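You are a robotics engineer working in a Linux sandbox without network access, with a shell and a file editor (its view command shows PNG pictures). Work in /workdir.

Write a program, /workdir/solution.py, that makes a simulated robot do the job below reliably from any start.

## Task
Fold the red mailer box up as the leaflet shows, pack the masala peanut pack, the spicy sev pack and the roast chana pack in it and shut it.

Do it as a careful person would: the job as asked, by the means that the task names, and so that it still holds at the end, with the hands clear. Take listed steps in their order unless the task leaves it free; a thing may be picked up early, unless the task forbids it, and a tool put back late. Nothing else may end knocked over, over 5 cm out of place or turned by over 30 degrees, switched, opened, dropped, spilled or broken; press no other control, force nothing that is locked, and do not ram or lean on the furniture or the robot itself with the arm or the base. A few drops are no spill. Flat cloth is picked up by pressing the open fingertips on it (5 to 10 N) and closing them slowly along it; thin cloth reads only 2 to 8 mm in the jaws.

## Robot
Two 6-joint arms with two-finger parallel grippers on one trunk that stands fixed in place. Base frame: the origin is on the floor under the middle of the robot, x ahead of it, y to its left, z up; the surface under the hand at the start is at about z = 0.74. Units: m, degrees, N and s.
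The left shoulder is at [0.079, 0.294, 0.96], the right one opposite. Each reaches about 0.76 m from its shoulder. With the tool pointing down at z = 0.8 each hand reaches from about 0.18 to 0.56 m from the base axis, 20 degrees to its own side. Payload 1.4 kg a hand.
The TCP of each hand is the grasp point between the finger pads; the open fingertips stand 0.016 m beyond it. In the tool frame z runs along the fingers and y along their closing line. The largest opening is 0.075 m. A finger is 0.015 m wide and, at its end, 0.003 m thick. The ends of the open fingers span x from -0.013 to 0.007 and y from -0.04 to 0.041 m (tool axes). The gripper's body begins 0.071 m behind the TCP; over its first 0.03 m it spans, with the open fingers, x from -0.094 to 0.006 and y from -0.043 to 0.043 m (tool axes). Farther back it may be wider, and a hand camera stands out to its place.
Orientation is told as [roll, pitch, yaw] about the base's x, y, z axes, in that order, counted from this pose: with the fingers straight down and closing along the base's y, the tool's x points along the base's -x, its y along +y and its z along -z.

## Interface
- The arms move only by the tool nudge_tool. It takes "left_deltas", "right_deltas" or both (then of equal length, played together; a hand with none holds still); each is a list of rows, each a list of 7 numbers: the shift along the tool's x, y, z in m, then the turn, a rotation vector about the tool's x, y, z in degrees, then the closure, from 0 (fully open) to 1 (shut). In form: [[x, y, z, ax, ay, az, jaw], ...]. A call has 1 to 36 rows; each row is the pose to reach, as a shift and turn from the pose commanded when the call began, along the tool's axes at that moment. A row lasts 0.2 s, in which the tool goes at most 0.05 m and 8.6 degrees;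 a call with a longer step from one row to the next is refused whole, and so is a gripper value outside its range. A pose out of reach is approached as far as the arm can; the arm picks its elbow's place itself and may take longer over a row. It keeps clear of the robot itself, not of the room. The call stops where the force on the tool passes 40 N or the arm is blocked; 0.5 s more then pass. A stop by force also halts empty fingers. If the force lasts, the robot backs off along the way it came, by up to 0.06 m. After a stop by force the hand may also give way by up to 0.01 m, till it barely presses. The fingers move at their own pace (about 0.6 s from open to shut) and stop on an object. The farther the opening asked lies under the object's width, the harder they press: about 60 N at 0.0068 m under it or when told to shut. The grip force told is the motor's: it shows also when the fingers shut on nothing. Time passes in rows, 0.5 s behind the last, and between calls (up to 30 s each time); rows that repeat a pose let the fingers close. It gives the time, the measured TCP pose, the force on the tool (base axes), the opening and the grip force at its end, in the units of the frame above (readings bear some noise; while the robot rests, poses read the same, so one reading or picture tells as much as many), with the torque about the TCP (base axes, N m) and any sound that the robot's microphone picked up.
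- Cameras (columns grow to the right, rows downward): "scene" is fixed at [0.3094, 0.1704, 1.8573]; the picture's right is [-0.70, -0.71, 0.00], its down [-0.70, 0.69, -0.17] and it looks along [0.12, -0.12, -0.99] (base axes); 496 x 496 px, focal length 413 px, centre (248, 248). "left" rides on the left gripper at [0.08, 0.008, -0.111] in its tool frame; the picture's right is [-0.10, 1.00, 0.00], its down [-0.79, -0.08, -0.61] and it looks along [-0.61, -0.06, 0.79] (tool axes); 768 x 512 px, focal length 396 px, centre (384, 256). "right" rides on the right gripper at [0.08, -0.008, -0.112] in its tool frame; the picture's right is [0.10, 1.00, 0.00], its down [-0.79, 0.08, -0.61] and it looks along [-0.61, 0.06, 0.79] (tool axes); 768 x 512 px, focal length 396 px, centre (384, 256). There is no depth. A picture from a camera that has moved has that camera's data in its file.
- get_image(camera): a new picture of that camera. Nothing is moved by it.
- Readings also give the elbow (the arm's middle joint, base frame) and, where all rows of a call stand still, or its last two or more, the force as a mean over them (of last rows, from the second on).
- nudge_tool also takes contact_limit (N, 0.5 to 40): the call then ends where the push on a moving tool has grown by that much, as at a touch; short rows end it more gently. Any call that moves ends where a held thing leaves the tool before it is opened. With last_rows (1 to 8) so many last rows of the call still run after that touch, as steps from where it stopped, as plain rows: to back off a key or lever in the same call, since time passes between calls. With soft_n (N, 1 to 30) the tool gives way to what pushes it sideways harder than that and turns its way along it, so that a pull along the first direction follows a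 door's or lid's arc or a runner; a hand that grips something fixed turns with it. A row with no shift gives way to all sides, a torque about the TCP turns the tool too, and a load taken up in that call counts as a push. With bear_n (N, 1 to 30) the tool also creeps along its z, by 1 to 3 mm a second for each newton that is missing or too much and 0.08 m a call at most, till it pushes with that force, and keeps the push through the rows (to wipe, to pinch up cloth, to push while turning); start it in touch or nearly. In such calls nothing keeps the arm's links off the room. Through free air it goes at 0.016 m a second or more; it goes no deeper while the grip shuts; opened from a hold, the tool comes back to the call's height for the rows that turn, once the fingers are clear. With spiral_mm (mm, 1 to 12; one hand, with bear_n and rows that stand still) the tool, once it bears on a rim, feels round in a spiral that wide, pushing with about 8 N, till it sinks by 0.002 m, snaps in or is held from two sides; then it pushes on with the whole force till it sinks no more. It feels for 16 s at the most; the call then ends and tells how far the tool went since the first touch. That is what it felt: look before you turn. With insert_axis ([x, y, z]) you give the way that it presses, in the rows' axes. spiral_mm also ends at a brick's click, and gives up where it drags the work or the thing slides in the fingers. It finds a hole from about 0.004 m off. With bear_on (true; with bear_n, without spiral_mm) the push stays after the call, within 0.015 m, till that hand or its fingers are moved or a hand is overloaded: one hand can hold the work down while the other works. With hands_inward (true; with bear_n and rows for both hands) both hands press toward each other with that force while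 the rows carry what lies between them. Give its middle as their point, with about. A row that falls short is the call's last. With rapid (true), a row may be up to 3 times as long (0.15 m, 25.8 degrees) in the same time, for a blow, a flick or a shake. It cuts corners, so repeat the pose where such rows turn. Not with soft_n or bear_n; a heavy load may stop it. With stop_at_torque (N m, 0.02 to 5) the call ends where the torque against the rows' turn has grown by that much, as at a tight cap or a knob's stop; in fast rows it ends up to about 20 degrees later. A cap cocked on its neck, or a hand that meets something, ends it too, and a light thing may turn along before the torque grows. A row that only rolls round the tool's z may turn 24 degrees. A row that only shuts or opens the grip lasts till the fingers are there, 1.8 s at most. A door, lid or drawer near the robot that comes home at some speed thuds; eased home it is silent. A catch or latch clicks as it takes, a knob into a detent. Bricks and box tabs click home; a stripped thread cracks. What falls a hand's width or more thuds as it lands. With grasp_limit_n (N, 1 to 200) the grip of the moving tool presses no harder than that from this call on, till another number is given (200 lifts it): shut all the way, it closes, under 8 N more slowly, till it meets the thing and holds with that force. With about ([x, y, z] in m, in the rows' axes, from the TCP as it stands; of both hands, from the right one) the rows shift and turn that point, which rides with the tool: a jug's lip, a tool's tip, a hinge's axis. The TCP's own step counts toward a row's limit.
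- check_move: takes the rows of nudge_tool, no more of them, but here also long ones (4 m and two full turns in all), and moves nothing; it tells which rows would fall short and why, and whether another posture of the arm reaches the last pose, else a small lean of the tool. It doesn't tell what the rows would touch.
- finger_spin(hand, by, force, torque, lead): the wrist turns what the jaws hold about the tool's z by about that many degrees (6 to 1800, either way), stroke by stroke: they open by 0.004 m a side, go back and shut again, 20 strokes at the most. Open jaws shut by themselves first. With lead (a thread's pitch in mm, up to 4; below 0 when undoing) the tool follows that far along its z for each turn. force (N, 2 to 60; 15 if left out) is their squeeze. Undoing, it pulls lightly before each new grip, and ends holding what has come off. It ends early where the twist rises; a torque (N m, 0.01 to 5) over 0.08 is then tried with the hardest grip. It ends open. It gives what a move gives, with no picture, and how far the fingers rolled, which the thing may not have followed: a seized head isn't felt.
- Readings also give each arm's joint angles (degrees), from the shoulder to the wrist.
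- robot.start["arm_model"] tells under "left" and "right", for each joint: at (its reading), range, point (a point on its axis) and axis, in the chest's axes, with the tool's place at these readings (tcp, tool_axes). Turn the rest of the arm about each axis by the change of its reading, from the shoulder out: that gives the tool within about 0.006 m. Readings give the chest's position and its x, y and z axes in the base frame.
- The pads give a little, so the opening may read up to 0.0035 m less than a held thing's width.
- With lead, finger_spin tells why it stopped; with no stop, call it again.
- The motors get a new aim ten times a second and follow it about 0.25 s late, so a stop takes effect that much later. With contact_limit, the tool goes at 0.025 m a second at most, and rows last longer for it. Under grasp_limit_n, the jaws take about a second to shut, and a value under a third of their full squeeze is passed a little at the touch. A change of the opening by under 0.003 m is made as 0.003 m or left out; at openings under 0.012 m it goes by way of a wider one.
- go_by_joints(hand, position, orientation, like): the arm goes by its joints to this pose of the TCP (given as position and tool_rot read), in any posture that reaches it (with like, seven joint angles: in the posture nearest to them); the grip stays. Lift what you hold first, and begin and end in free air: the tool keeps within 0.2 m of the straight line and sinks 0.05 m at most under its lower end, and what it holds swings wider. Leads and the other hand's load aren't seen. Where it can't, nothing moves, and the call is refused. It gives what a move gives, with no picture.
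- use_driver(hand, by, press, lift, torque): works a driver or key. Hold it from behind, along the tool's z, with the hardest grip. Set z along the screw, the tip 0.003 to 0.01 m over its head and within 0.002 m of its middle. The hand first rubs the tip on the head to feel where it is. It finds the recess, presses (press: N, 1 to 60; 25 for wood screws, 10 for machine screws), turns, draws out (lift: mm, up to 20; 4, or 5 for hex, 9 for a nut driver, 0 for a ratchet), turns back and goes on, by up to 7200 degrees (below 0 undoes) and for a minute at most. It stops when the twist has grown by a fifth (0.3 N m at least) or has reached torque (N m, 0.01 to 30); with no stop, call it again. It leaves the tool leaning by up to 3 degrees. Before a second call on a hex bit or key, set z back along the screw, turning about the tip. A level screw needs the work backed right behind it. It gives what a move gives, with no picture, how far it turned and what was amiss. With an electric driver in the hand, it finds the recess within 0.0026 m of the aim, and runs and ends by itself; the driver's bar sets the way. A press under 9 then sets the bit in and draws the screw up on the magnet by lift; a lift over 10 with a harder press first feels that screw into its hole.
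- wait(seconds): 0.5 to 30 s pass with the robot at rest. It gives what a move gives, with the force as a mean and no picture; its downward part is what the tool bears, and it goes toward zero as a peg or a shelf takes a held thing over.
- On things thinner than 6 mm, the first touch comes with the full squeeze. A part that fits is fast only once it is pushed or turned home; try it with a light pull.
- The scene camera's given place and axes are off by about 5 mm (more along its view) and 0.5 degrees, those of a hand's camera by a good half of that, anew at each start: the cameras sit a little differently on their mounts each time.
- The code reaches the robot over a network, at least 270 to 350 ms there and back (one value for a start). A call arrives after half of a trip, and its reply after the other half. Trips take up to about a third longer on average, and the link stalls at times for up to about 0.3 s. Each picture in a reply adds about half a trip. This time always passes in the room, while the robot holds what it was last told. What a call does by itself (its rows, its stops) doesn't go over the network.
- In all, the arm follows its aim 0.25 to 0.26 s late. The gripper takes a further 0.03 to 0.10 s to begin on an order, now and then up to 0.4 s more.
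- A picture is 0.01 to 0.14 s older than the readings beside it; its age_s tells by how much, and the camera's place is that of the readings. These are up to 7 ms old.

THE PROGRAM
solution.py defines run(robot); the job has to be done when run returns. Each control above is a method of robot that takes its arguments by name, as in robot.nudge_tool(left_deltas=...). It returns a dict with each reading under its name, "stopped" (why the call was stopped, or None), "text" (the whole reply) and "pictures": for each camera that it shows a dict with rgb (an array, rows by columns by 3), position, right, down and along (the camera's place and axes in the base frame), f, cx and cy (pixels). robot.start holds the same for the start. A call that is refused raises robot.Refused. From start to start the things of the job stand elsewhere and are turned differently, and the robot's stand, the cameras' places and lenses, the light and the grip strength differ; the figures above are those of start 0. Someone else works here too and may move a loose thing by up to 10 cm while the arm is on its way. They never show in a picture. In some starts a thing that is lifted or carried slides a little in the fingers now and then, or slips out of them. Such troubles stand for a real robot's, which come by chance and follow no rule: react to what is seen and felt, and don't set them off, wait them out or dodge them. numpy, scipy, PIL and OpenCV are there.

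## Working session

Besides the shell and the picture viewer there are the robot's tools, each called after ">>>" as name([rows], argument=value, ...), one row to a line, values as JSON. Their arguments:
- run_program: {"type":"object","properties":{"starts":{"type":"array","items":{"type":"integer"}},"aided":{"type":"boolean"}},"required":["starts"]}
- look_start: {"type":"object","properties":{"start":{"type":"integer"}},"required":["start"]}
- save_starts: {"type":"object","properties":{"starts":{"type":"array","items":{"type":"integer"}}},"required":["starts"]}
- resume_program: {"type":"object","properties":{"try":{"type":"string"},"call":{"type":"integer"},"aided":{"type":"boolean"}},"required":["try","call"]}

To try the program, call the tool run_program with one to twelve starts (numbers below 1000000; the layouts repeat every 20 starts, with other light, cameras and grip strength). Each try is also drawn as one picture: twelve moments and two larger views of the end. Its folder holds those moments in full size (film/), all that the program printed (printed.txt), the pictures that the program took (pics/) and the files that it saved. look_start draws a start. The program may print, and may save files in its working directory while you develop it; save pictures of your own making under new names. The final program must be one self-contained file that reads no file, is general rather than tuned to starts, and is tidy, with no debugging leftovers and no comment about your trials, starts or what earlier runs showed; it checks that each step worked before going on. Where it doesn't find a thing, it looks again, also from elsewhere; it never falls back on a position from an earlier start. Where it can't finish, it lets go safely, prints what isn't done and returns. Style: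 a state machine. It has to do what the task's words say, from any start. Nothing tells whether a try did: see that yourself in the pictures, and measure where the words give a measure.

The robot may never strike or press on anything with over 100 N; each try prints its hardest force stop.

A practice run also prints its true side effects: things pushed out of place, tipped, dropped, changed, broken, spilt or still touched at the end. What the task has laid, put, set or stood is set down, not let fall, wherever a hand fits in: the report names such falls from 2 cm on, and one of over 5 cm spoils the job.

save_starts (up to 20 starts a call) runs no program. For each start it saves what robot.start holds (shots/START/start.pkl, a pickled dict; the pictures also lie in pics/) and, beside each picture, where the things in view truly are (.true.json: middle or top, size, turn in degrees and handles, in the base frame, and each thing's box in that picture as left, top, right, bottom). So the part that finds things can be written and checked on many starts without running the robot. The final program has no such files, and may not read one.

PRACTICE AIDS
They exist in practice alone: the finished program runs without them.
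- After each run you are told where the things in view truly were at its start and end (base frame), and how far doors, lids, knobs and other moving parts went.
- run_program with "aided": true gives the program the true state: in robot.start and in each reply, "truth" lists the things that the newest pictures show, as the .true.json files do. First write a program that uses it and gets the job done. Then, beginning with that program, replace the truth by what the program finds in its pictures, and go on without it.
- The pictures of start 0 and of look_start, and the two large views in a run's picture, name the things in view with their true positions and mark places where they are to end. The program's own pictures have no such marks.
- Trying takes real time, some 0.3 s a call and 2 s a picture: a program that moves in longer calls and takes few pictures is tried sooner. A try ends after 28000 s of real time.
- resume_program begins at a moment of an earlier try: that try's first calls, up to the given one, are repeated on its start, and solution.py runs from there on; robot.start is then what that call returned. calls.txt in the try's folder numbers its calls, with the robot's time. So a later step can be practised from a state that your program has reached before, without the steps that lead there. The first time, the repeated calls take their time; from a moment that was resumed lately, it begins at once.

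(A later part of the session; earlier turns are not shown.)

View /workdir/pics/m0.png

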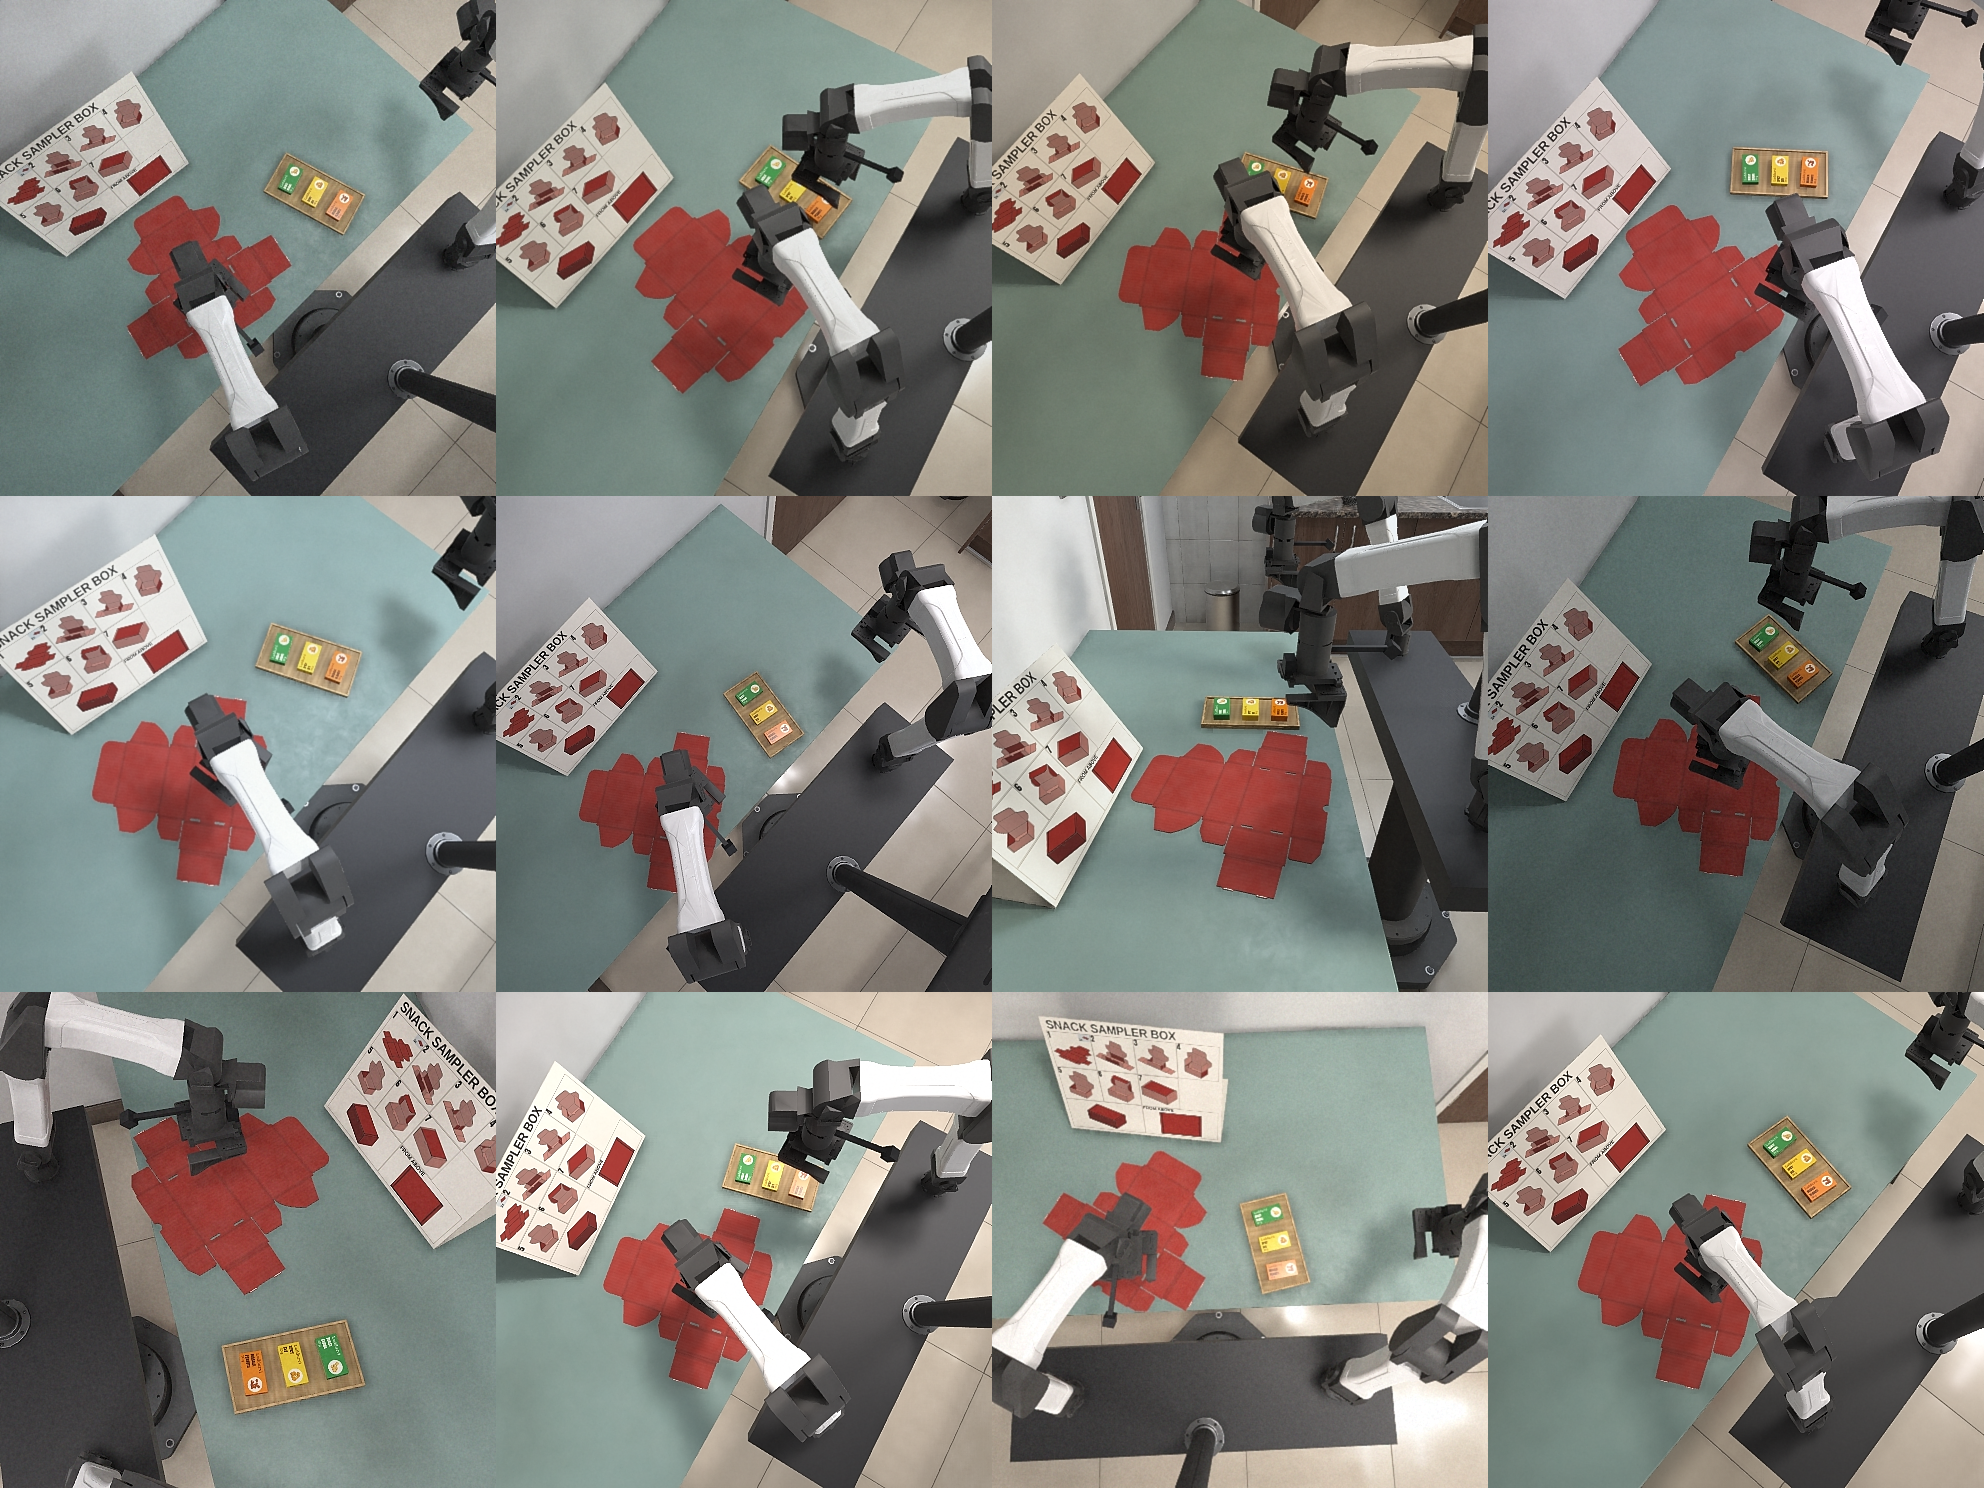

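View /workdir/pics/s0.png

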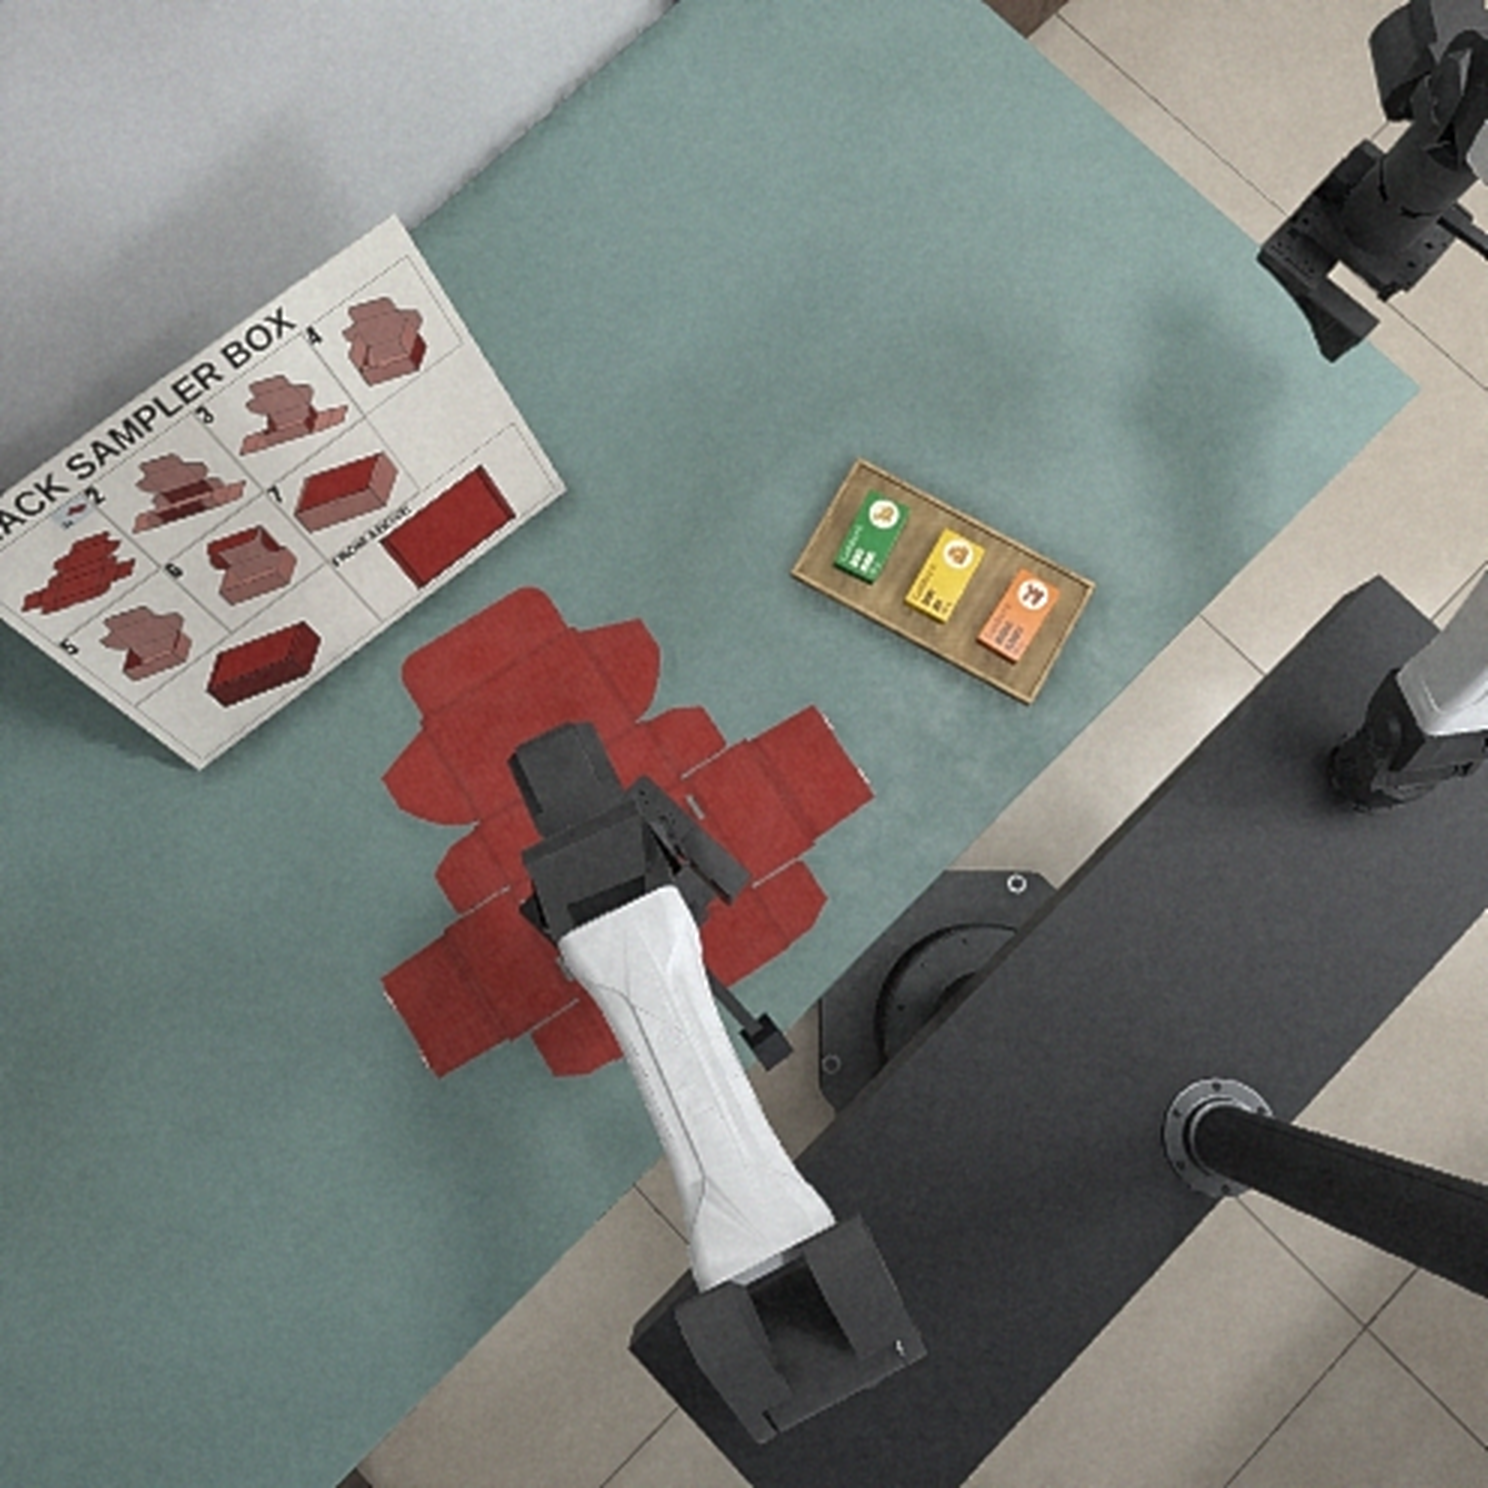

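```bash
cd /workdir; python3 -c "
import json,pickle
import numpy as np
for i in range(20):
    T={}
    for c in ['scene','left','right']:
        for t in json.load(open(f'shots/{i}/pics/000_{c}.true.json'))['things']: T[t['name']]=t
    b=T['red mailer box']; d=pickle.load(open(f'shots/{i}/start.pkl','rb'))
    print(i,b['centre'],b['size'],b['yaw'],'|',[ (T[n]['centre'][:2],T[n]['yaw']) for n in ['masala peanut pack','spicy sev pack','roast chana pack']],T['masala peanut pack']['size'])
    print('    L',d['left_position'],d['left_tool_rot'],'R',d['right_position'],'cam',d['pictures']['scene']['position'],d['pictures']['scene']['f'],d['pictures']['left']['f'], len(T), d['chest position'])
    if i in (3,6): print(list(T))
"
```

```text
0 [0.424, 0.196, 0.741] [0.186, 0.113, 0.003] -102.0 | [([0.352, -0.226], -77.0), ([0.426, -0.205], -74.0), ([0.499, -0.184], -71.0)] [0.078, 0.042, 0.018]
    L [0.3485, 0.1852, 0.9517] [-0.3, 0.2, 0.0] R [0.3235, -0.5272, 0.9513] cam [0.3094 0.1704 1.8573] 413.2 396.2 16 [0.0001, -0.0001, 0.96]
1 [0.403, 0.151, 0.741] [0.186, 0.113, 0.003] -103.0 | [([0.361, -0.157], -99.0), ([0.436, -0.165], -96.0), ([0.512, -0.173], -93.0)] [0.078, 0.042, 0.018]
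    L [0.3049, 0.1303, 0.9984] [0.4, 1.0, -0.1] R [0.3127, -0.1178, 0.9521] cam [0.2033 0.4477 2.0493] 587.7 396.2 16 [0.0, 0.0001, 0.9599]
2 [0.372, 0.15, 0.741] [0.186, 0.113, 0.003] -62.0 | [([0.359, -0.179], -78.0), ([0.432, -0.159], -75.0), ([0.506, -0.14], -72.0)] [0.078, 0.042, 0.018]
    L [0.313, 0.1132, 0.9771] [-0.2, 0.1, -0.2] R [0.3569, -0.1676, 0.9517] cam [0.2277 0.3459 1.7306] 391.7 396.2 16 [0.0002, 0.0, 0.9601]
3 [0.425, 0.205, 0.741] [0.186, 0.113, 0.003] -116.0 | [([0.392, -0.229], -66.0), ([0.46, -0.194], -63.0), ([0.527, -0.16], -60.0)] [0.078, 0.042, 0.018]
    L [0.2505, 0.1074, 1.0148] [-0.3, 0.1, -0.2] R [0.3292, -0.5215, 0.952] cam [0.3015 0.2918 1.8026] 442.1 396.2 16 [0.0, -0.0001, 0.96]
['red mailer box', 'masala peanut pack', 'red mailer box inside', 'spicy sev pack', 'roast chana pack', 'red mailer box right front ear', 'red mailer box right wall top', 'red mailer box right inner wall', 'red mailer box right outer wall', 'red mailer box front wall', 'red mailer box right back ear', 'red mailer box back wall', 'red mailer box left front ear', 'red mailer box right lid wing', 'pack tray', 'red mailer box left outer wall']
4 [0.435, 0.221, 0.741] [0.186, 0.113, 0.003] -56.0 | [([0.404, -0.216], -70.0), ([0.474, -0.187], -67.0), ([0.544, -0.157], -64.0)] [0.078, 0.042, 0.018]
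    L [0.3547, 0.1725, 0.9517] [-0.5, 0.1, -0.1] R [0.2661, -0.4549, 0.9774] cam [0.2819 0.2622 1.8205] 441.8 396.2 16 [-0.0, -0.0, 0.96]
5 [0.392, 0.181, 0.741] [0.186, 0.113, 0.003] -56.0 | [([0.332, -0.187], -105.0), ([0.407, -0.203], -102.0), ([0.481, -0.218], -99.0)] [0.078, 0.042, 0.018]
    L [0.3075, 0.1275, 0.9531] [-0.3, 0.1, -0.2] R [0.2566, -0.4665, 1.0034] cam [0.2388 0.0701 1.8447] 367.5 396.2 16 [-0.0001, 0.0, 0.96]
6 [0.41, 0.152, 0.741] [0.186, 0.113, 0.003] -103.0 | [([0.377, -0.155], -93.0), ([0.453, -0.156], -90.0), ([0.529, -0.157], -87.0)] [0.078, 0.042, 0.018]
    L [0.309, 0.1227, 0.9523] [-0.2, 0.2, -0.2] R [0.3257, -0.5251, 0.9514] cam [0.4667 0.7914 1.4035] 435.6 396.2 16 [0.0001, -0.0, 0.9599]
['red mailer box', 'masala peanut pack', 'red mailer box inside', 'spicy sev pack', 'roast chana pack', 'red mailer box front wall', 'red mailer box right front ear', 'red mailer box right outer wall', 'red mailer box right wall top', 'red mailer box left front ear', 'red mailer box right inner wall', 'red mailer box back wall', 'red mailer box right back ear', 'red mailer box left outer wall', 'red mailer box left wall top', 'red mailer box left back ear']
7 [0.391, 0.178, 0.741] [0.186, 0.113, 0.003] -72.0 | [([0.331, -0.153], -117.0), ([0.401, -0.184], -114.0), ([0.47, -0.215], -111.0)] [0.078, 0.042, 0.018]
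    L [0.3508, 0.1828, 0.9524] [0.2, -0.1, 0.0] R [0.3746, -0.1946, 0.9511] cam [0.2835 0.3811 1.7363] 405.4 396.2 16 [-0.0001, -0.0001, 0.96]
8 [0.362, 0.205, 0.741] [0.186, 0.113, 0.003] -72.0 | [([0.357, -0.185], -97.0), ([0.433, -0.19], -94.0), ([0.509, -0.195], -91.0)] [0.078, 0.042, 0.018]
    L [0.3438, 0.1942, 0.9519] [-0.3, 0.1, 0.0] R [0.3322, -0.5192, 0.9523] cam [ 0.2899 -0.3754  1.8379] 569.3 396.2 16 [-0.0, 0.0001, 0.96]
9 [0.394, 0.195, 0.741] [0.186, 0.113, 0.003] -77.0 | [([0.349, -0.173], -79.0), ([0.422, -0.155], -76.0), ([0.496, -0.136], -73.0)] [0.078, 0.042, 0.018]
    L [0.3527, 0.1794, 0.9528] [0.3, -0.3, 0.0] R [0.3015, -0.143, 1.0232] cam [0.2922 0.207  1.8184] 417.6 396.2 16 [-0.0001, -0.0001, 0.9599]
10 [0.404, 0.214, 0.741] [0.186, 0.113, 0.003] -123.0 | [([0.332, -0.206], -82.0), ([0.407, -0.191], -79.0), ([0.481, -0.176], -76.0)] [0.078, 0.042, 0.018]
    L [0.3058, 0.1341, 0.9522] [-0.3, 0.2, 0.0] R [0.3332, -0.5173, 0.9523] cam [ 0.2302 -0.0864  1.8551] 422.2 396.2 16 [0.0002, -0.0, 0.9599]
11 [0.419, 0.224, 0.741] [0.186, 0.113, 0.003] -64.0 | [([0.362, -0.146], -105.0), ([0.436, -0.162], -102.0), ([0.51, -0.178], -99.0)] [0.078, 0.042, 0.018]
    L [0.3371, 0.2084, 0.9513] [0.2, -0.1, 0.2] R [0.2731, -0.4473, 0.9847] cam [0.1574 0.4123 2.1277] 602.5 396.2 16 [-0.0001, 0.0, 0.96]
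12 [0.399, 0.177, 0.741] [0.186, 0.113, 0.003] -77.0 | [([0.327, -0.138], -100.0), ([0.403, -0.147], -97.0), ([0.478, -0.157], -94.0)] [0.078, 0.042, 0.018]
    L [0.3494, 0.1799, 0.9519] [0.6, 0.9, 0.0] R [0.3008, -0.1418, 1.0179] cam [0.2579 0.3127 1.7794] 414.8 396.2 16 [-0.0001, 0.0, 0.9601]
13 [0.375, 0.12, 0.741] [0.186, 0.113, 0.003] -86.0 | [([0.376, -0.196], -81.0), ([0.45, -0.18], -78.0), ([0.525, -0.164], -75.0)] [0.078, 0.042, 0.018]
    L [0.2498, 0.1111, 1.0212] [0.2, -0.1, -0.2] R [0.331, -0.21, 0.952] cam [0.2375 0.248  1.7527] 403.3 396.2 16 [0.0, 0.0, 0.9602]
14 [0.382, 0.169, 0.741] [0.186, 0.113, 0.003] -104.0 | [([0.342, -0.178], -101.0), ([0.417, -0.188], -98.0), ([0.493, -0.198], -95.0)] [0.078, 0.042, 0.018]
    L [0.3214, 0.092, 0.9533] [-0.8, -0.4, -0.1] R [0.3449, -0.1914, 0.9516] cam [0.2535 0.3293 1.772 ] 391.9 396.2 16 [-0.0, -0.0001, 0.96]
15 [0.425, 0.201, 0.741] [0.186, 0.113, 0.003] -118.0 | [([0.336, -0.166], -87.0), ([0.411, -0.158], -84.0), ([0.487, -0.15], -81.0)] [0.078, 0.042, 0.018]
    L [0.3034, 0.1408, 0.9788] [0.2, -0.2, -0.1] R [0.269, -0.4513, 0.9723] cam [0.2783 0.2681 1.7841] 421.6 396.2 16 [0.0001, -0.0001, 0.9602]
16 [0.371, 0.198, 0.741] [0.186, 0.113, 0.003] -117.0 | [([0.368, -0.134], -118.0), ([0.437, -0.166], -115.0), ([0.506, -0.198], -112.0)] [0.078, 0.042, 0.018]
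    L [0.3127, 0.1164, 0.9759] [0.0, 0.5, -0.1] R [0.3526, -0.1759, 0.9517] cam [0.332  0.3092 1.7228] 421.8 396.2 16 [0.0, 0.0, 0.9601]
17 [0.422, 0.131, 0.741] [0.186, 0.113, 0.003] -118.0 | [([0.376, -0.184], -99.0), ([0.451, -0.193], -96.0), ([0.527, -0.202], -93.0)] [0.078, 0.042, 0.018]
    L [0.2544, 0.0975, 1.0175] [-0.3, 0.1, -0.2] R [0.312, -0.5455, 0.9524] cam [ 0.3388 -0.222   1.8333] 516.9 396.2 16 [0.0002, 0.0001, 0.9601]
18 [0.363, 0.115, 0.741] [0.186, 0.113, 0.003] -71.0 | [([0.362, -0.19], -89.0), ([0.438, -0.185], -86.0), ([0.514, -0.18], -83.0)] [0.078, 0.042, 0.018]
    L [0.2649, 0.0633, 1.0058] [-0.2, 0.1, -0.1] R [0.377, -0.2498, 0.9513] cam [0.3474 0.8094 1.4256] 410.4 396.2 16 [-0.0, 0.0001, 0.96]
19 [0.428, 0.128, 0.741] [0.186, 0.113, 0.003] -90.0 | [([0.35, -0.177], -89.0), ([0.426, -0.171], -86.0), ([0.502, -0.166], -83.0)] [0.078, 0.042, 0.018]
    L [0.319, 0.0942, 0.9526] [-0.4, 0.2, -0.2] R [0.314, -0.5376, 0.9504] cam [0.1874 0.0832 2.1629] 548.6 396.2 16 [0.0, -0.0001, 0.96]
```

```bash
cd /workdir; python3 -m pip list 2>/dev/null; python3 --version; which gcc g++ cc; python3 -c "
import pickle
d=pickle.load(open('shots/0/start.pkl','rb'))
print({k:(v if k!='rgb' else v.shape) for k,v in d['pictures']['left'].items()})
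"
```

```text
Python 3.13.15
{'position': array([0.2677, 0.1947, 1.0637]), 'right': array([ 0.0988,  0.9951, -0.006 ]), 'down': array([ 0.789 , -0.0746,  0.6098]), 'along': array([ 0.6064, -0.065 , -0.7925]), 'f': 396.2, 'cx': 384.0, 'cy': 256.0, 'age_s': 0.031, 'rgb': (512, 768, 3)}which: no gcc in (/usr/local/sbin:/usr/local/bin:/usr/sbin:/usr/bin:/sbin:/bin)
which: no g++ in (/usr/local/sbin:/usr/local/bin:/usr/sbin:/usr/bin:/sbin:/bin)
which: no cc in (/usr/local/sbin:/usr/local/bin:/usr/sbin:/usr/bin:/sbin:/bin)
```

```bash
mkdir -p /workdir/dev && cd /workdir && cat > solution.py <<'EOF'
import numpy as np, json
from scipy.spatial.transform import Rotation as Rot
R0=np.array([[-1.,0,0],[0,1,0],[0,0,-1]])
def rpy2R(r): return Rot.from_euler('xyz',r,degrees=True).as_matrix()@R0
def run(robot):
    s=robot.start
    cmd={h:(np.array(s[h+'_position']),rpy2R(s[h+'_tool_rot'])) for h in ('left','right')}
    def go(tg,jaw=0):
        n=1
        for h,(p,R) in tg.items():
            p0,Rr=cmd[h]
            n=max(n,int(np.ceil(np.linalg.norm(p-p0)/0.04)),int(np.ceil(np.degrees(Rot.from_matrix(Rr.T@R).magnitude())/8)))
        kw={}
        for h,(p,R) in tg.items():
            p0,Rr=cmd[h]
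            d=Rr.T@(p-p0); rv=Rot.from_matrix(Rr.T@R).as_rotvec(degrees=True)
            kw[h+'_deltas']=[list(d*(i+1)/n)+list(rv*(i+1)/n)+[jaw] for i in range(n)]
            cmd[h]=(p,R)
        print('CHECK',robot.check_move(**kw)['text'])
        r=robot.nudge_tool(**kw)
        print(r['text']); print(list(r.keys()), list(r['pictures'].keys()) if 'pictures' in r else None)
        return r
    A=np.array
    go({'left':(A([0.52,0.25,1.0]),rpy2R([0,-15,0]))})
    r=robot.get_image(camera='left'); print(r['text']); print(r.keys())
    go({'left':(A([0.56,0.3,1.02]),rpy2R([0,-15,0]))})
    robot.get_image(camera='left')
    go({'left':(A([0.45,0.2,0.95]),rpy2R([0,30,0]))},1)
    robot.get_image(camera='left')
    go({'left':(A([0.3,0.2,0.95]),rpy2R([0,30,0]))},1)
    robot.get_image(camera='left')
    go({'left':(A([0.2,0.55,0.95]),rpy2R([0,0,0]))},1)
    r=robot.get_image(camera='scene')
    print(r.get('truth'))
EOF
```

```text
(no output)
```

>>> run_program(starts=[0], aided=true)

```text
start 0: the program ran to its end; ended at 13 s after 15 calls; force stops 0; side effects: none; picture: runs/002_start0/film.png
truly, at the start (base frame, m): red mailer box middle [0.424, 0.196, 0.741], turned -102.0 degrees; masala peanut pack middle [0.352, -0.226, 0.757], turned -77.0 degrees; red mailer box inside top [0.427, 0.195, 0.743], turned -102.0 degrees; spicy sev pack middle [0.426, -0.205, 0.757], turned -74.0 degrees; roast chana pack middle [0.499, -0.184, 0.757], turned -71.0 degrees; red mailer box front wall middle [0.337, 0.214, 0.741], turned to 0.0 degrees (shut 90.0, open 0.0); red mailer box right front ear middle [0.314, 0.101, 0.741], turned to -0.0 degrees (shut 90.0, open 0.0); red mailer box right outer wall middle [0.398, 0.072, 0.741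], turned to -0.0 degrees (shut 90.0, open 0.0); red mailer box left front ear middle [0.361, 0.326, 0.741], turned to -0.0 degrees (shut 90.0, open 0.0); red mailer box right wall top middle [0.391, 0.037, 0.741], turned to 0.0 degrees (shut 90.0, open 0.0); red mailer box back wall middle [0.511, 0.178, 0.741], turned to -0.0 degrees (shut 90.0, open 0.0); red mailer box left outer wall middle [0.449, 0.319, 0.741], turned to -0.0 degrees (shut 90.0, open 0.0); red mailer box right back ear middle [0.486, 0.065, 0.741], turned to 0.0 degrees (shut 90.0, open 0.0); red mailer box right inner wall middle [0.384, 0.003, 0.741], turned to 0.0 degrees (shut 90.0, open 0.0); red mailer box left wall top middle [0.456, 0.354, 0.741], turned to 0.0 degrees (shut 90.0, open 0.0); red mailer box left back ear middle [0.533, 0.291, 0.741], turned to 0.0 degrees (shut 90.0, open 0.0)
truly, at the end (base frame, m): red mailer box middle [0.424, 0.196, 0.741], turned -102.0 degrees; masala peanut pack middle [0.352, -0.226, 0.757], turned -77.0 degrees; red mailer box inside top [0.427, 0.195, 0.743], turned -102.0 degrees; spicy sev pack middle [0.426, -0.205, 0.757], turned -74.0 degrees; roast chana pack middle [0.499, -0.184, 0.757], turned -71.0 degrees; red mailer box left inner wall middle [0.464, 0.389, 0.741], turned to 0.0 degrees (shut 90.0, open 0.0); red mailer box left wall top middle [0.456, 0.354, 0.741], turned to 0.0 degrees (shut 90.0, open 0.0); red mailer box left front ear middle [0.361, 0.326, 0.741], turned to -0.0 degrees (shut 90.0, open 0.0); red mailer box left outer wall middle [0.449, 0.319, 0.741], turned to -0.0 degrees (shut 90.0, open 0.0); red mailer box left back ear middle [0.533, 0.291, 0.741], turned to 0.0 degrees (shut 90.0, open 0.0); red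 mailer box front wall middle [0.337, 0.214, 0.741], turned to 0.0 degrees (shut 90.0, open 0.0); pack tray middle [0.426, -0.205, 0.747], turned -74.0 degrees; red mailer box left lid wing middle [0.618, 0.264, 0.741], turned to 0.0 degrees (shut 90.0, open 0.0)
truly, parts that move: red mailer box front wall turns from 90 (shut) to 0 (open) degrees: 0 at the start, 0 to 0 on the way, 0 at the end; red mailer box right front ear turns from 90 (shut) to 0 (open) degrees: -0 at the start, -0 to -0 on the way, -0 at the end; red mailer box right outer wall turns from 90 (shut) to 0 (open) degrees: -0 at the start, -0 to -0 on the way, -0 at the end; red mailer box left front ear turns from 90 (shut) to 0 (open) degrees: -0 at the start, -0 to -0 on the way, -0 at the end; red mailer box right wall top turns from 90 (shut) to 0 (open) degrees: 0 at the start, 0 to 0 on the way, 0 at the end; red mailer box back wall turns from 90 (shut) to 0 (open) degrees: -0 at the start, -0 to -0 on the way, -0 at the end; red mailer box left outer wall turns from 90 (shut) to 0 (open) degrees: -0 at the start, -0 to -0 on the way, -0 at the end; red mailer box right back ear turns from 90 (shut) to 0 (open) degrees: 0 at the start, 0 to 0 on the way, 0 at the end
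'right_grip_width', 'right_grip_force', 'right_joint angles', 'right_elbow', "left joints allow a turn about the tool's z of", 'chest position', 'chest axes', 'truth', 'pictures'] []
[{'name': 'red mailer box', 'centre': [0.424, 0.196, 0.741], 'size': [0.186, 0.113, 0.003], 'yaw': -102.0, 'tilt': 0, 'foot_top_z': [0.74, 0.743]}, {'name': 'masala peanut pack', 'centre': [0.352, -0.226, 0.757], 'size': [0.078, 0.042, 0.018], 'yaw': -77.0, 'tilt': 0, 'foot_top_z': [0.748, 0.766]}, {'name': 'red mailer box inside', 'top': [0.427, 0.195, 0.743], 'size': [0.142, 0.086], 'yaw': -102.0}, {'name': 'spicy sev pack', 'centre': [0.426, -0.205, 0.757], 'size': [0.078, 0.042, 0.018], 'yaw': -74.0, 'tilt': 0, 'foot_top_z': [0.748, 0.766]}, {'name': 'roast chana pack', 'centre': [0.499, -0.184, 0.757], 'size': [0.078, 0.042, 0.018], 'yaw': -71.0, 'tilt': 0, 'foot_top_z': [0.748, 0.766]}, {'name': 'red mailer box left inner wall', 'centre': [0.464, 0.389, 0.741], 'handles': [[0.468, 0.413, 0.741]], 'moves': 'turns', 'axis': [0.98, -0.2, 0.0], 'pivot': [0.457, 0.358, 0.741], 'now': 0.0, 'shut_open': [90.0, 0.0]}, {'name': 'red mailer box left wall top', 'centre': [0.456, 0.354, 0.741], 'moves': 'turns', 'axis': [0.98, -0.2, 0.0], 'pivot': [0.456, 0.351, 0.741], 'now': 0.0, 'shut_open': [90.0, 0.0]}, {'name': 'red mailer box left front ear', 'centre': [0.361, 0.326, 0.741], 'handles': [[0.369, 0.344, 0.741]], 'moves': 'turns', 'axis': [0.98, -0.2, 0.0], 'pivot': [0.354, 0.302, 0.741], 'now': -0.0, 'shut_open': [90.0, 0.0]}, {'name': 'red mailer box left outer wall', 'centre': [0.449, 0.319, 0.741], 'moves': 'turns', 'axis': [0.98, -0.2, 0.0], 'pivot': [0.442, 0.287, 0.741], 'now': -0.0, 'shut_open': [90.0, 0.0]}, {'name': 'red mailer box left back ear', 'centre': [0.533, 0.291, 0.741], 'handles':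 [[0.533, 0.31, 0.741]], 'moves': 'turns', 'axis': [0.98, -0.2, 0.0], 'pivot': [0.53, 0.266, 0.741], 'now': 0.0, 'shut_open': [90.0, 0.0]}, {'name': 'red mailer box front wall', 'centre': [0.337, 0.214, 0.741], 'moves': 'turns', 'axis': [0.2, 0.98, 0.0], 'pivot': [0.368, 0.207, 0.741], 'now': 0.0, 'shut_open': [90.0, 0.0]}, {'name': 'pack tray', 'centre': [0.426, -0.205, 0.747], 'size': [0.13, 0.25, 0.014], 'yaw': -74.0, 'tilt': 0, 'foot_top_z': [0.74, 0.754]}, {'name': 'red mailer box left lid wing', 'centre': [0.618, 0.264, 0.741], 'handles': [[0.634, 0.285, 0.741]], 'moves': 'turns', 'axis': [0.98, -0.2, 0.0], 'pivot': [0.611, 0.241, 0.741], 'now': 0.0, 'shut_open': [90.0, 0.0]}]
```

```bash
cd /workdir; ls runs/002_start0 runs/002_start0/pics runs/002_start0/film; cat runs/002_start0/calls.txt; head -c 4500 runs/002_start0/printed.txt
```

```text
runs/002_start0:
calls.txt
film
film.png
pics
printed.txt
solution.py

runs/002_start0/film:
00_0s.png
01_0s.png
02_6s.png
03_6s.png
04_6s.png
05_12s.png
06_12s.png
07_13s.png
08_13s.png
09_13s.png
10_13s.png
11_13s.png

runs/002_start0/pics:
000_left.json
000_left.png
000_right.json
000_right.png
000_scene.json
000_scene.png
003_left.json
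003_left.png
006_left.json
006_left.png
010_left.json
010_left.png
013_left.json
013_left.png
017_scene.json
017_scene.png
1 0.2 s check_move
2 2.1 s nudge_tool
3 2.4 s get_image
4 2.9 s check_move
5 3.9 s nudge_tool
6 4.3 s get_image
7 4.8 s check_move
8 6.3 s nudge_tool
9 6.6 s get_image
10 7.1 s check_move
11 8.7 s nudge_tool
12 9.0 s get_image
13 9.5 s check_move
14 12.3 s nudge_tool
15 12.6 s get_image
CHECK every row is in reach
time: 2.1
left_position: [0.52, 0.2483, 1.0012]
left_tool_rot: [-0.2, -15.8, 0.1]
left_wrist_force: [-4.1, -0.9, -2.4]
left_wrist_torque: [-0.02, 0.01, 0.02]
left_grip_width: 0.075
left_grip_force: 0.0
left_joint angles: [6.4, 45.3, 0.0, 35.4, 83.6, 91.5, 6.2]
left_elbow: [0.2658, 0.277, 1.1461]
right_position: [0.3234, -0.5273, 0.9513]
right_tool_rot: [-1.0, 0.0, -0.2]
right_wrist_force: [-0.5, -0.7, -0.5]
right_wrist_torque: [0.02, 0.03, 0.0]
right_grip_width: 0.075
right_grip_force: 0.0
right_joint angles: [-36.1, 24.2, 0.0, 81.7, 73.5, 90.9, -35.9]
right_elbow: [0.1641, -0.3761, 1.201]
left joints allow a turn about the tool's z of: [130.0, -110.0]
chest position: [0.0001, -0.0001, 0.96]
chest axes: [[1.0, 0.0, 0.0], [0.0, 1.0, 0.0], [0.0, 0.0, 1.0]]
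['stopped', 'text', 'time', 'left_position', 'left_tool_rot', 'left_wrist_force', 'left_wrist_torque', 'left_grip_width', 'left_grip_force', 'left_joint angles', 'left_elbow', 'right_position', 'right_tool_rot', 'right_wrist_force', 'right_wrist_torque', 'right_grip_width', 'right_grip_force', 'right_joint angles', 'right_elbow', "left joints allow a turn about the tool's z of", 'chest position', 'chest axes', 'truth', 'pictures'] []
taken
dict_keys(['stopped', 'text', 'taken', 'truth', 'pictures'])
CHECK left hand would fall short: row 1, 2 (row 1: joint 4 at its end (1 is at the shoulder); short by 0.024 m and 0.0 degrees; no clear posture reaches the last pose from here; it does with the tool turned by [10.0, -11.0, 3.0] degrees about the base axes)
time: 3.9
left_position: [0.5252, 0.2582, 1.0039]
left_tool_rot: [0.0, -15.8, 0.2]
left_wrist_force: [-1.8, 0.1, -0.8]
left_wrist_torque: [-0.01, -0.01, 0.02]
left_grip_width: 0.075
left_grip_force: 0.2
left_joint angles: [5.2, 48.8, 0.0, 28.3, 87.1, 91.5, 5.2]
left_elbow: [0.2781, 0.28, 1.1338]
left hand out of reach, approached as far as the arm can: row 1 (row 1: joint 4 at its end (1 is at the shoulder); short by 0.023 m and 0.0 degrees)
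right_position: [0.3235, -0.5273, 0.9513]
right_tool_rot: [-1.0, 0.0, -0.2]
right_wrist_force: [-0.4, 0.0, 0.7]
right_wrist_torque: [-0.02, 0.01, -0.01]
right_grip_width: 0.075
right_grip_force: 0.1
right_joint angles: [-36.1, 24.2, 0.0, 81.7, 73.5, 90.9, -35.9]
right_elbow: [0.1641, -0.3761, 1.201]
left joints allow a turn about the tool's z of: [120.0, -110.0]
chest position: [0.0001, -0.0001, 0.96]
chest axes: [[1.0, 0.0, 0.0], [0.0, 1.0, 0.0], [0.0, 0.0, 1.0]]
['stopped', 'text', 'time', 'left_position', 'left_tool_rot', 'left_wrist_force', 'left_wrist_torque', 'left_grip_width', 'left_grip_force', 'left_joint angles', 'left_elbow', 'left hand out of reach, approached as far as the arm can', 'right_position', 'right_tool_rot', 'right_wrist_force', 'right_wrist_torque', 'right_grip_width', 'right_grip_force', 'right_joint angles', 'right_elbow', "left joints allow a turn about the tool's z of", 'chest position', 'chest axes', 'truth', 'pictures'] []
CHECK left hand would fall short: row 1, 2, 3, 4, 5, 6 (row 1: joint 4 at its end (1 is at the shoulder); short by 0.022 m and 6.0 degrees; no clear posture reaches the last pose from here; it does with the tool turned by [0.0, -30.0, 0.0] degrees about the base axes)
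time: 6.3
left_position: [0.5221, 0.2567, 0.9982]
left_tool_rot: [0.1, -14.4, -0.1]
left_wrist_force: [0.7, -0.7, 0.5]
left_wrist_torque: [-0.01, 0.01, -0.02]
left_grip_width: 0.0
left_grip_force: 42.9
left_joint angles: [5.4, 49.0, 0.0, 29.2, 87.4, 91.5, 5.1]
left_elbow: [0.278, 0.2788, 1.1329]
left hand out of reach, approached as far as the arm can: row 1 (row 1: joint 4 at its end (1 is at the shoulder); short by 0.022 m and 6.0 degrees)
right_position: [0.3235, -0.5272, 0.9513]
right_tool_rot: [-1.0, 0.0, -0.2]
right_wrist_force: [0.4, -0.4, 0.3]
right_wrist_torque: [0.0, 0.05, 0.02]
right_grip_width: 0.075
right_grip_force: 0.0
right_joint angles: [-36.1, 24.2, 0.0, 81.7, 73.5, 90.8, -35.9]
right_elbow: [0.164, -0.3751, 1.2009]
left joints allow a turn about the tool's z of: [120.0, -110.0]
chest position: [0.0001, -0.0001, 0.96]
chest axes: [[1.0, 0.0, 0.0], [0.0, 1.0, 0.0], [0.0, 0.0, 1.0]]
['stopped', 'text', 'time', 'left_position', 'left_tool_rot', 'left_wrist_force', 'left_wrist_torque', 'left_grip_width', 'left_grip_force', 'left_joint angles', 'left_elbow', 'left hand out of reach, approached as far as the arm can', 'right_position', 'right_tool_rot', 'right_wrist_force', 'right_wrist_torque', 'right_grip_width', 'right_grip_for
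```

View /workdir/runs/002_start0/pics/003_left.png

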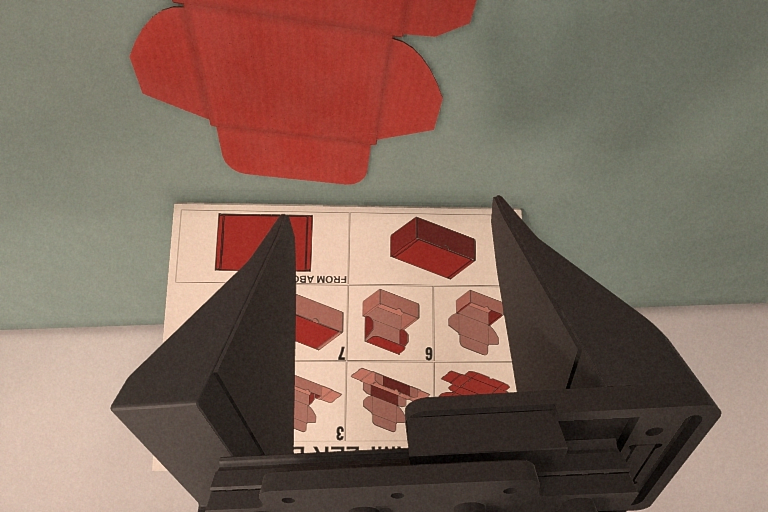

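View /workdir/runs/002_start0/film.png

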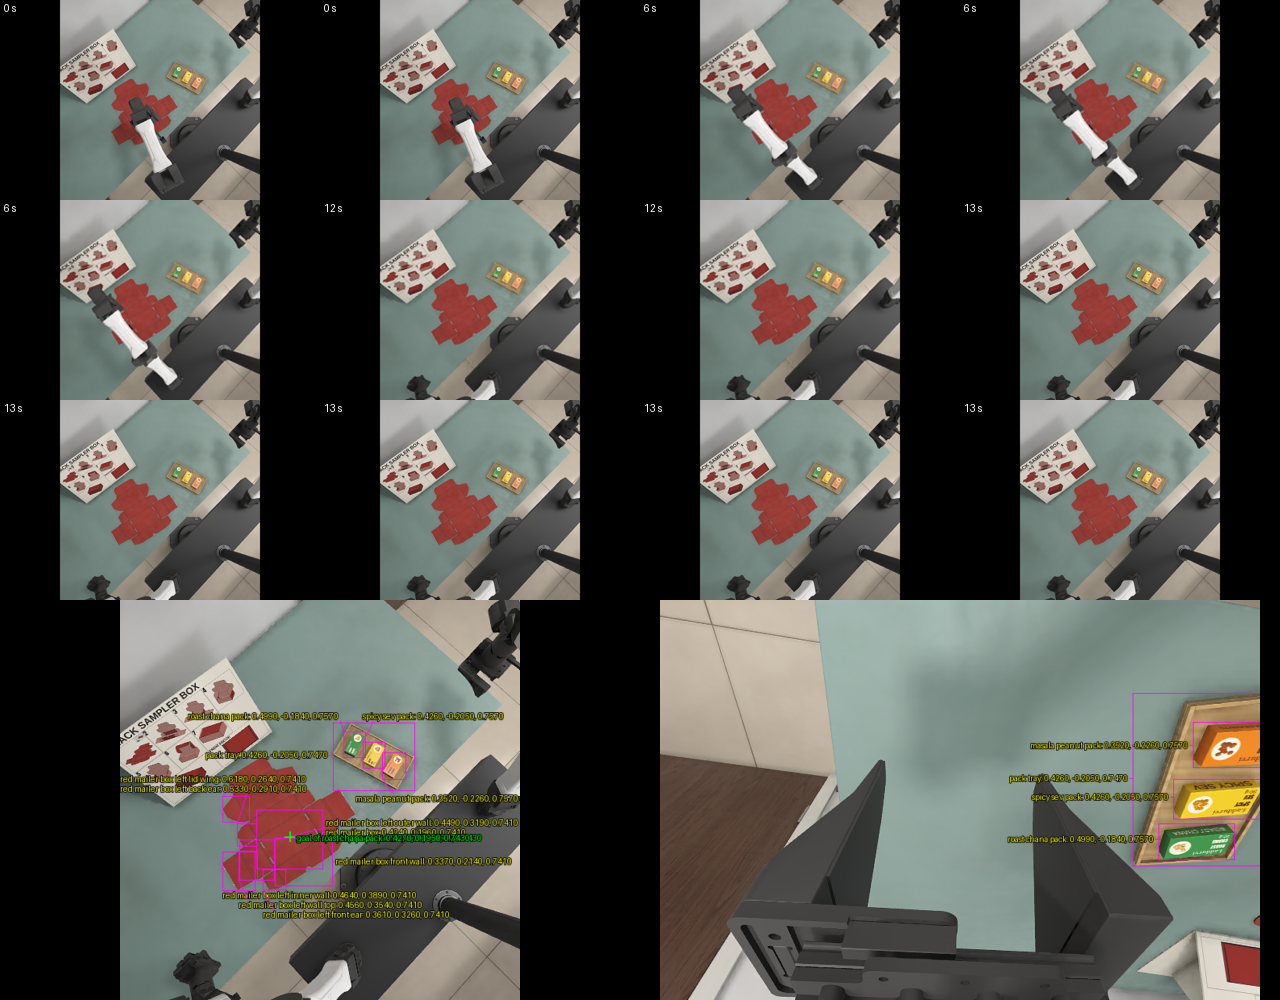

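```bash
cd /workdir && cat > dev/kin.py <<'EOF'
import numpy as np
from scipy.spatial.transform import Rotation as Rot
A=np.array
R0=np.array([[-1.,0,0],[0,1,0],[0,0,-1]])
def rpy2R(r): return Rot.from_euler('xyz',r,degrees=True).as_matrix()@R0
def R2rpy(R): return Rot.from_matrix(R@R0.T).as_euler('xyz',degrees=True)
def rot(ax,deg):
    ax=np.asarray(ax,float); ax=ax/np.linalg.norm(ax); t=np.radians(deg)
    K=np.array([[0,-ax[2],ax[1]],[ax[2],0,-ax[0]],[-ax[1],ax[0],0]])
    return np.eye(3)+np.sin(t)*K+(1-np.cos(t))*K@K
def logR(R): return Rot.from_matrix(R).as_rotvec()
IDX=[0,1,3,4,5,6]
class Kin:
    def __init__(s,start,h):
        m=start['arm_model'][h]
        c=A(start['chest position']); 
        s.q0=A(m['at'])[IDX]; s.rng=A(m['range'])[IDX]
        s.pt=A(m['point'])[IDX]+c; s.ax=A(m['axis'])[IDX]; s.ax/=np.linalg.norm(s.ax,axis=1)[:,None]
        s.tcp=A(m['tcp'])+c; s.R=Rot.from_matrix(A(m['tool_axes']).T).as_matrix()
    def fk(s,q,full=False):
        R=np.eye(3); t=np.zeros(3); P=[];AX=[]
        for i in range(6):
            P.append(R@s.pt[i]+t); AX.append(R@s.ax[i])
            Ri=rot(s.ax[i],q[i]-s.q0[i]); t=t+R@(s.pt[i]-Ri@s.pt[i]); R=R@Ri
        p=R@s.tcp+t; Rt=R@s.R
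        return (p,Rt,A(P),A(AX)) if full else (p,Rt)
    def jac(s,q):
        p,R,P,AX=s.fk(q,True)
        return np.vstack([np.cross(AX,p-P).T,AX.T])
    def ik(s,p,R,q=None,lim=True,it=40):
        q=(s.q0 if q is None else A(q,float)).copy()
        for _ in range(it):
            pc,Rc,P,AX=s.fk(q,True)
            e=np.r_[p-pc,0.2*logR(R@Rc.T)]
            if np.linalg.norm(e)<2e-5: break
            J=np.vstack([np.cross(AX,pc-P).T,0.2*AX.T])
            dq=np.degrees(np.linalg.solve(J.T@J+1e-5*np.eye(6),J.T@e))
            m=np.abs(dq).max()
            if m>20: dq*=20/m
            q=q+dq
            if lim: q=np.clip(q,s.rng[:,0],s.rng[:,1])
        pc,Rc=s.fk(q)
        return q,np.linalg.norm(np.r_[p-pc,0.2*logR(R@Rc.T)])
    def margin(s,q): return np.minimum(q-s.rng[:,0],s.rng[:,1]-q).min()
EOF
cat > /tmp/t.py <<'EOF'
import sys; sys.path.insert(0,'dev')
from kin import *
import pickle
d=pickle.load(open('shots/0/start.pkl','rb'))
np.set_printoptions(precision=3,suppress=True,linewidth=200)
K=Kin(d,'left')
print(K.fk([6.4,45.3,35.4,83.6,91.5,6.2])[0],R2rpy(K.fk([6.4,45.3,35.4,83.6,91.5,6.2])[1]))
p,R,P,AX=K.fk([0,0,90,0,90,0],True); print(p,R,P,AX,sep='\n')
# radial reach vs pitch at several heights
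for z in (0.755,0.80,0.86,0.95):
  for pitch in (45,30,15,0,-15,-30,-45,-60,-75,-90):
    ok=[]
    q=None
    for r in np.arange(0.1,0.8,0.02):
        q,e=K.ik(A([0.06+r,0.3,z]),rpy2R([0,pitch,0]),A([0,40,60,40,90,0]))
        if e<1e-3: ok.append(r)
    print(z,pitch,(round(min(ok),2),round(max(ok),2)) if ok else None)
EOF
python3 /tmp/t.py
```

```text
[0.52  0.248 1.001] [ -0.251 -15.766   0.035]
[0.565 0.3   1.24 ]
[[-0.  0.  1.]
 [ 0.  1. -0.]
 [-1.  0. -0.]]
[[0.06  0.3   0.919]
 [0.08  0.3   0.96 ]
 [0.08  0.3   1.224]
 [0.325 0.3   1.284]
 [0.399 0.3   1.324]
 [0.434 0.3   1.284]]
[[ 0.  0. -1.]
 [ 0.  1.  0.]
 [ 0.  1. -0.]
 [ 0.  1.  0.]
 [ 0. -0.  1.]
 [-1.  0.  0.]]
0.755 45 (np.float64(0.1), np.float64(0.28))
0.755 30 (np.float64(0.1), np.float64(0.34))
0.755 15 (np.float64(0.1), np.float64(0.42))
0.755 0 (np.float64(0.1), np.float64(0.48))
0.755 -15 (np.float64(0.12), np.float64(0.54))
0.755 -30 (np.float64(0.2), np.float64(0.6))
0.755 -45 (np.float64(0.26), np.float64(0.66))
0.755 -60 (np.float64(0.32), np.float64(0.72))
0.755 -75 (np.float64(0.46), np.float64(0.74))
0.755 -90 (np.float64(0.58), np.float64(0.74))
0.8 45 (np.float64(0.1), np.float64(0.26))
0.8 30 (np.float64(0.1), np.float64(0.34))
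0.8 15 (np.float64(0.1), np.float64(0.42))
0.8 0 (np.float64(0.1), np.float64(0.48))
0.8 -15 (np.float64(0.1), np.float64(0.54))
0.8 -30 (np.float64(0.16), np.float64(0.6))
0.8 -45 (np.float64(0.24), np.float64(0.66))
0.8 -60 (np.float64(0.3), np.float64(0.72))
0.8 -75 (np.float64(0.42), np.float64(0.74))
0.8 -90 (np.float64(0.56), np.float64(0.76))
0.86 45 (np.float64(0.1), np.float64(0.22))
0.86 30 (np.float64(0.1), np.float64(0.3))
0.86 15 (np.float64(0.1), np.float64(0.38))
0.86 0 (np.float64(0.1), np.float64(0.46))
0.86 -15 (np.float64(0.1), np.float64(0.52))
0.86 -30 (np.float64(0.1), np.float64(0.6))
0.86 -45 (np.float64(0.14), np.float64(0.66))
0.86 -60 (np.float64(0.28), np.float64(0.72))
0.86 -75 (np.float64(0.34), np.float64(0.74))
0.86 -90 (np.float64(0.52), np.float64(0.76))
0.95 45 None
0.95 30 (np.float64(0.1), np.float64(0.16))
0.95 15 (np.float64(0.1), np.float64(0.3))
0.95 0 (np.float64(0.1), np.float64(0.4))
0.95 -15 (np.float64(0.1), np.float64(0.5))
0.95 -30 (np.float64(0.1), np.float64(0.56))
0.95 -45 (np.float64(0.1), np.float64(0.62))
0.95 -60 (np.float64(0.16), np.float64(0.7))
0.95 -75 (np.float64(0.22), np.float64(0.74))
0.95 -90 (np.float64(0.34), np.float64(0.76))
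```

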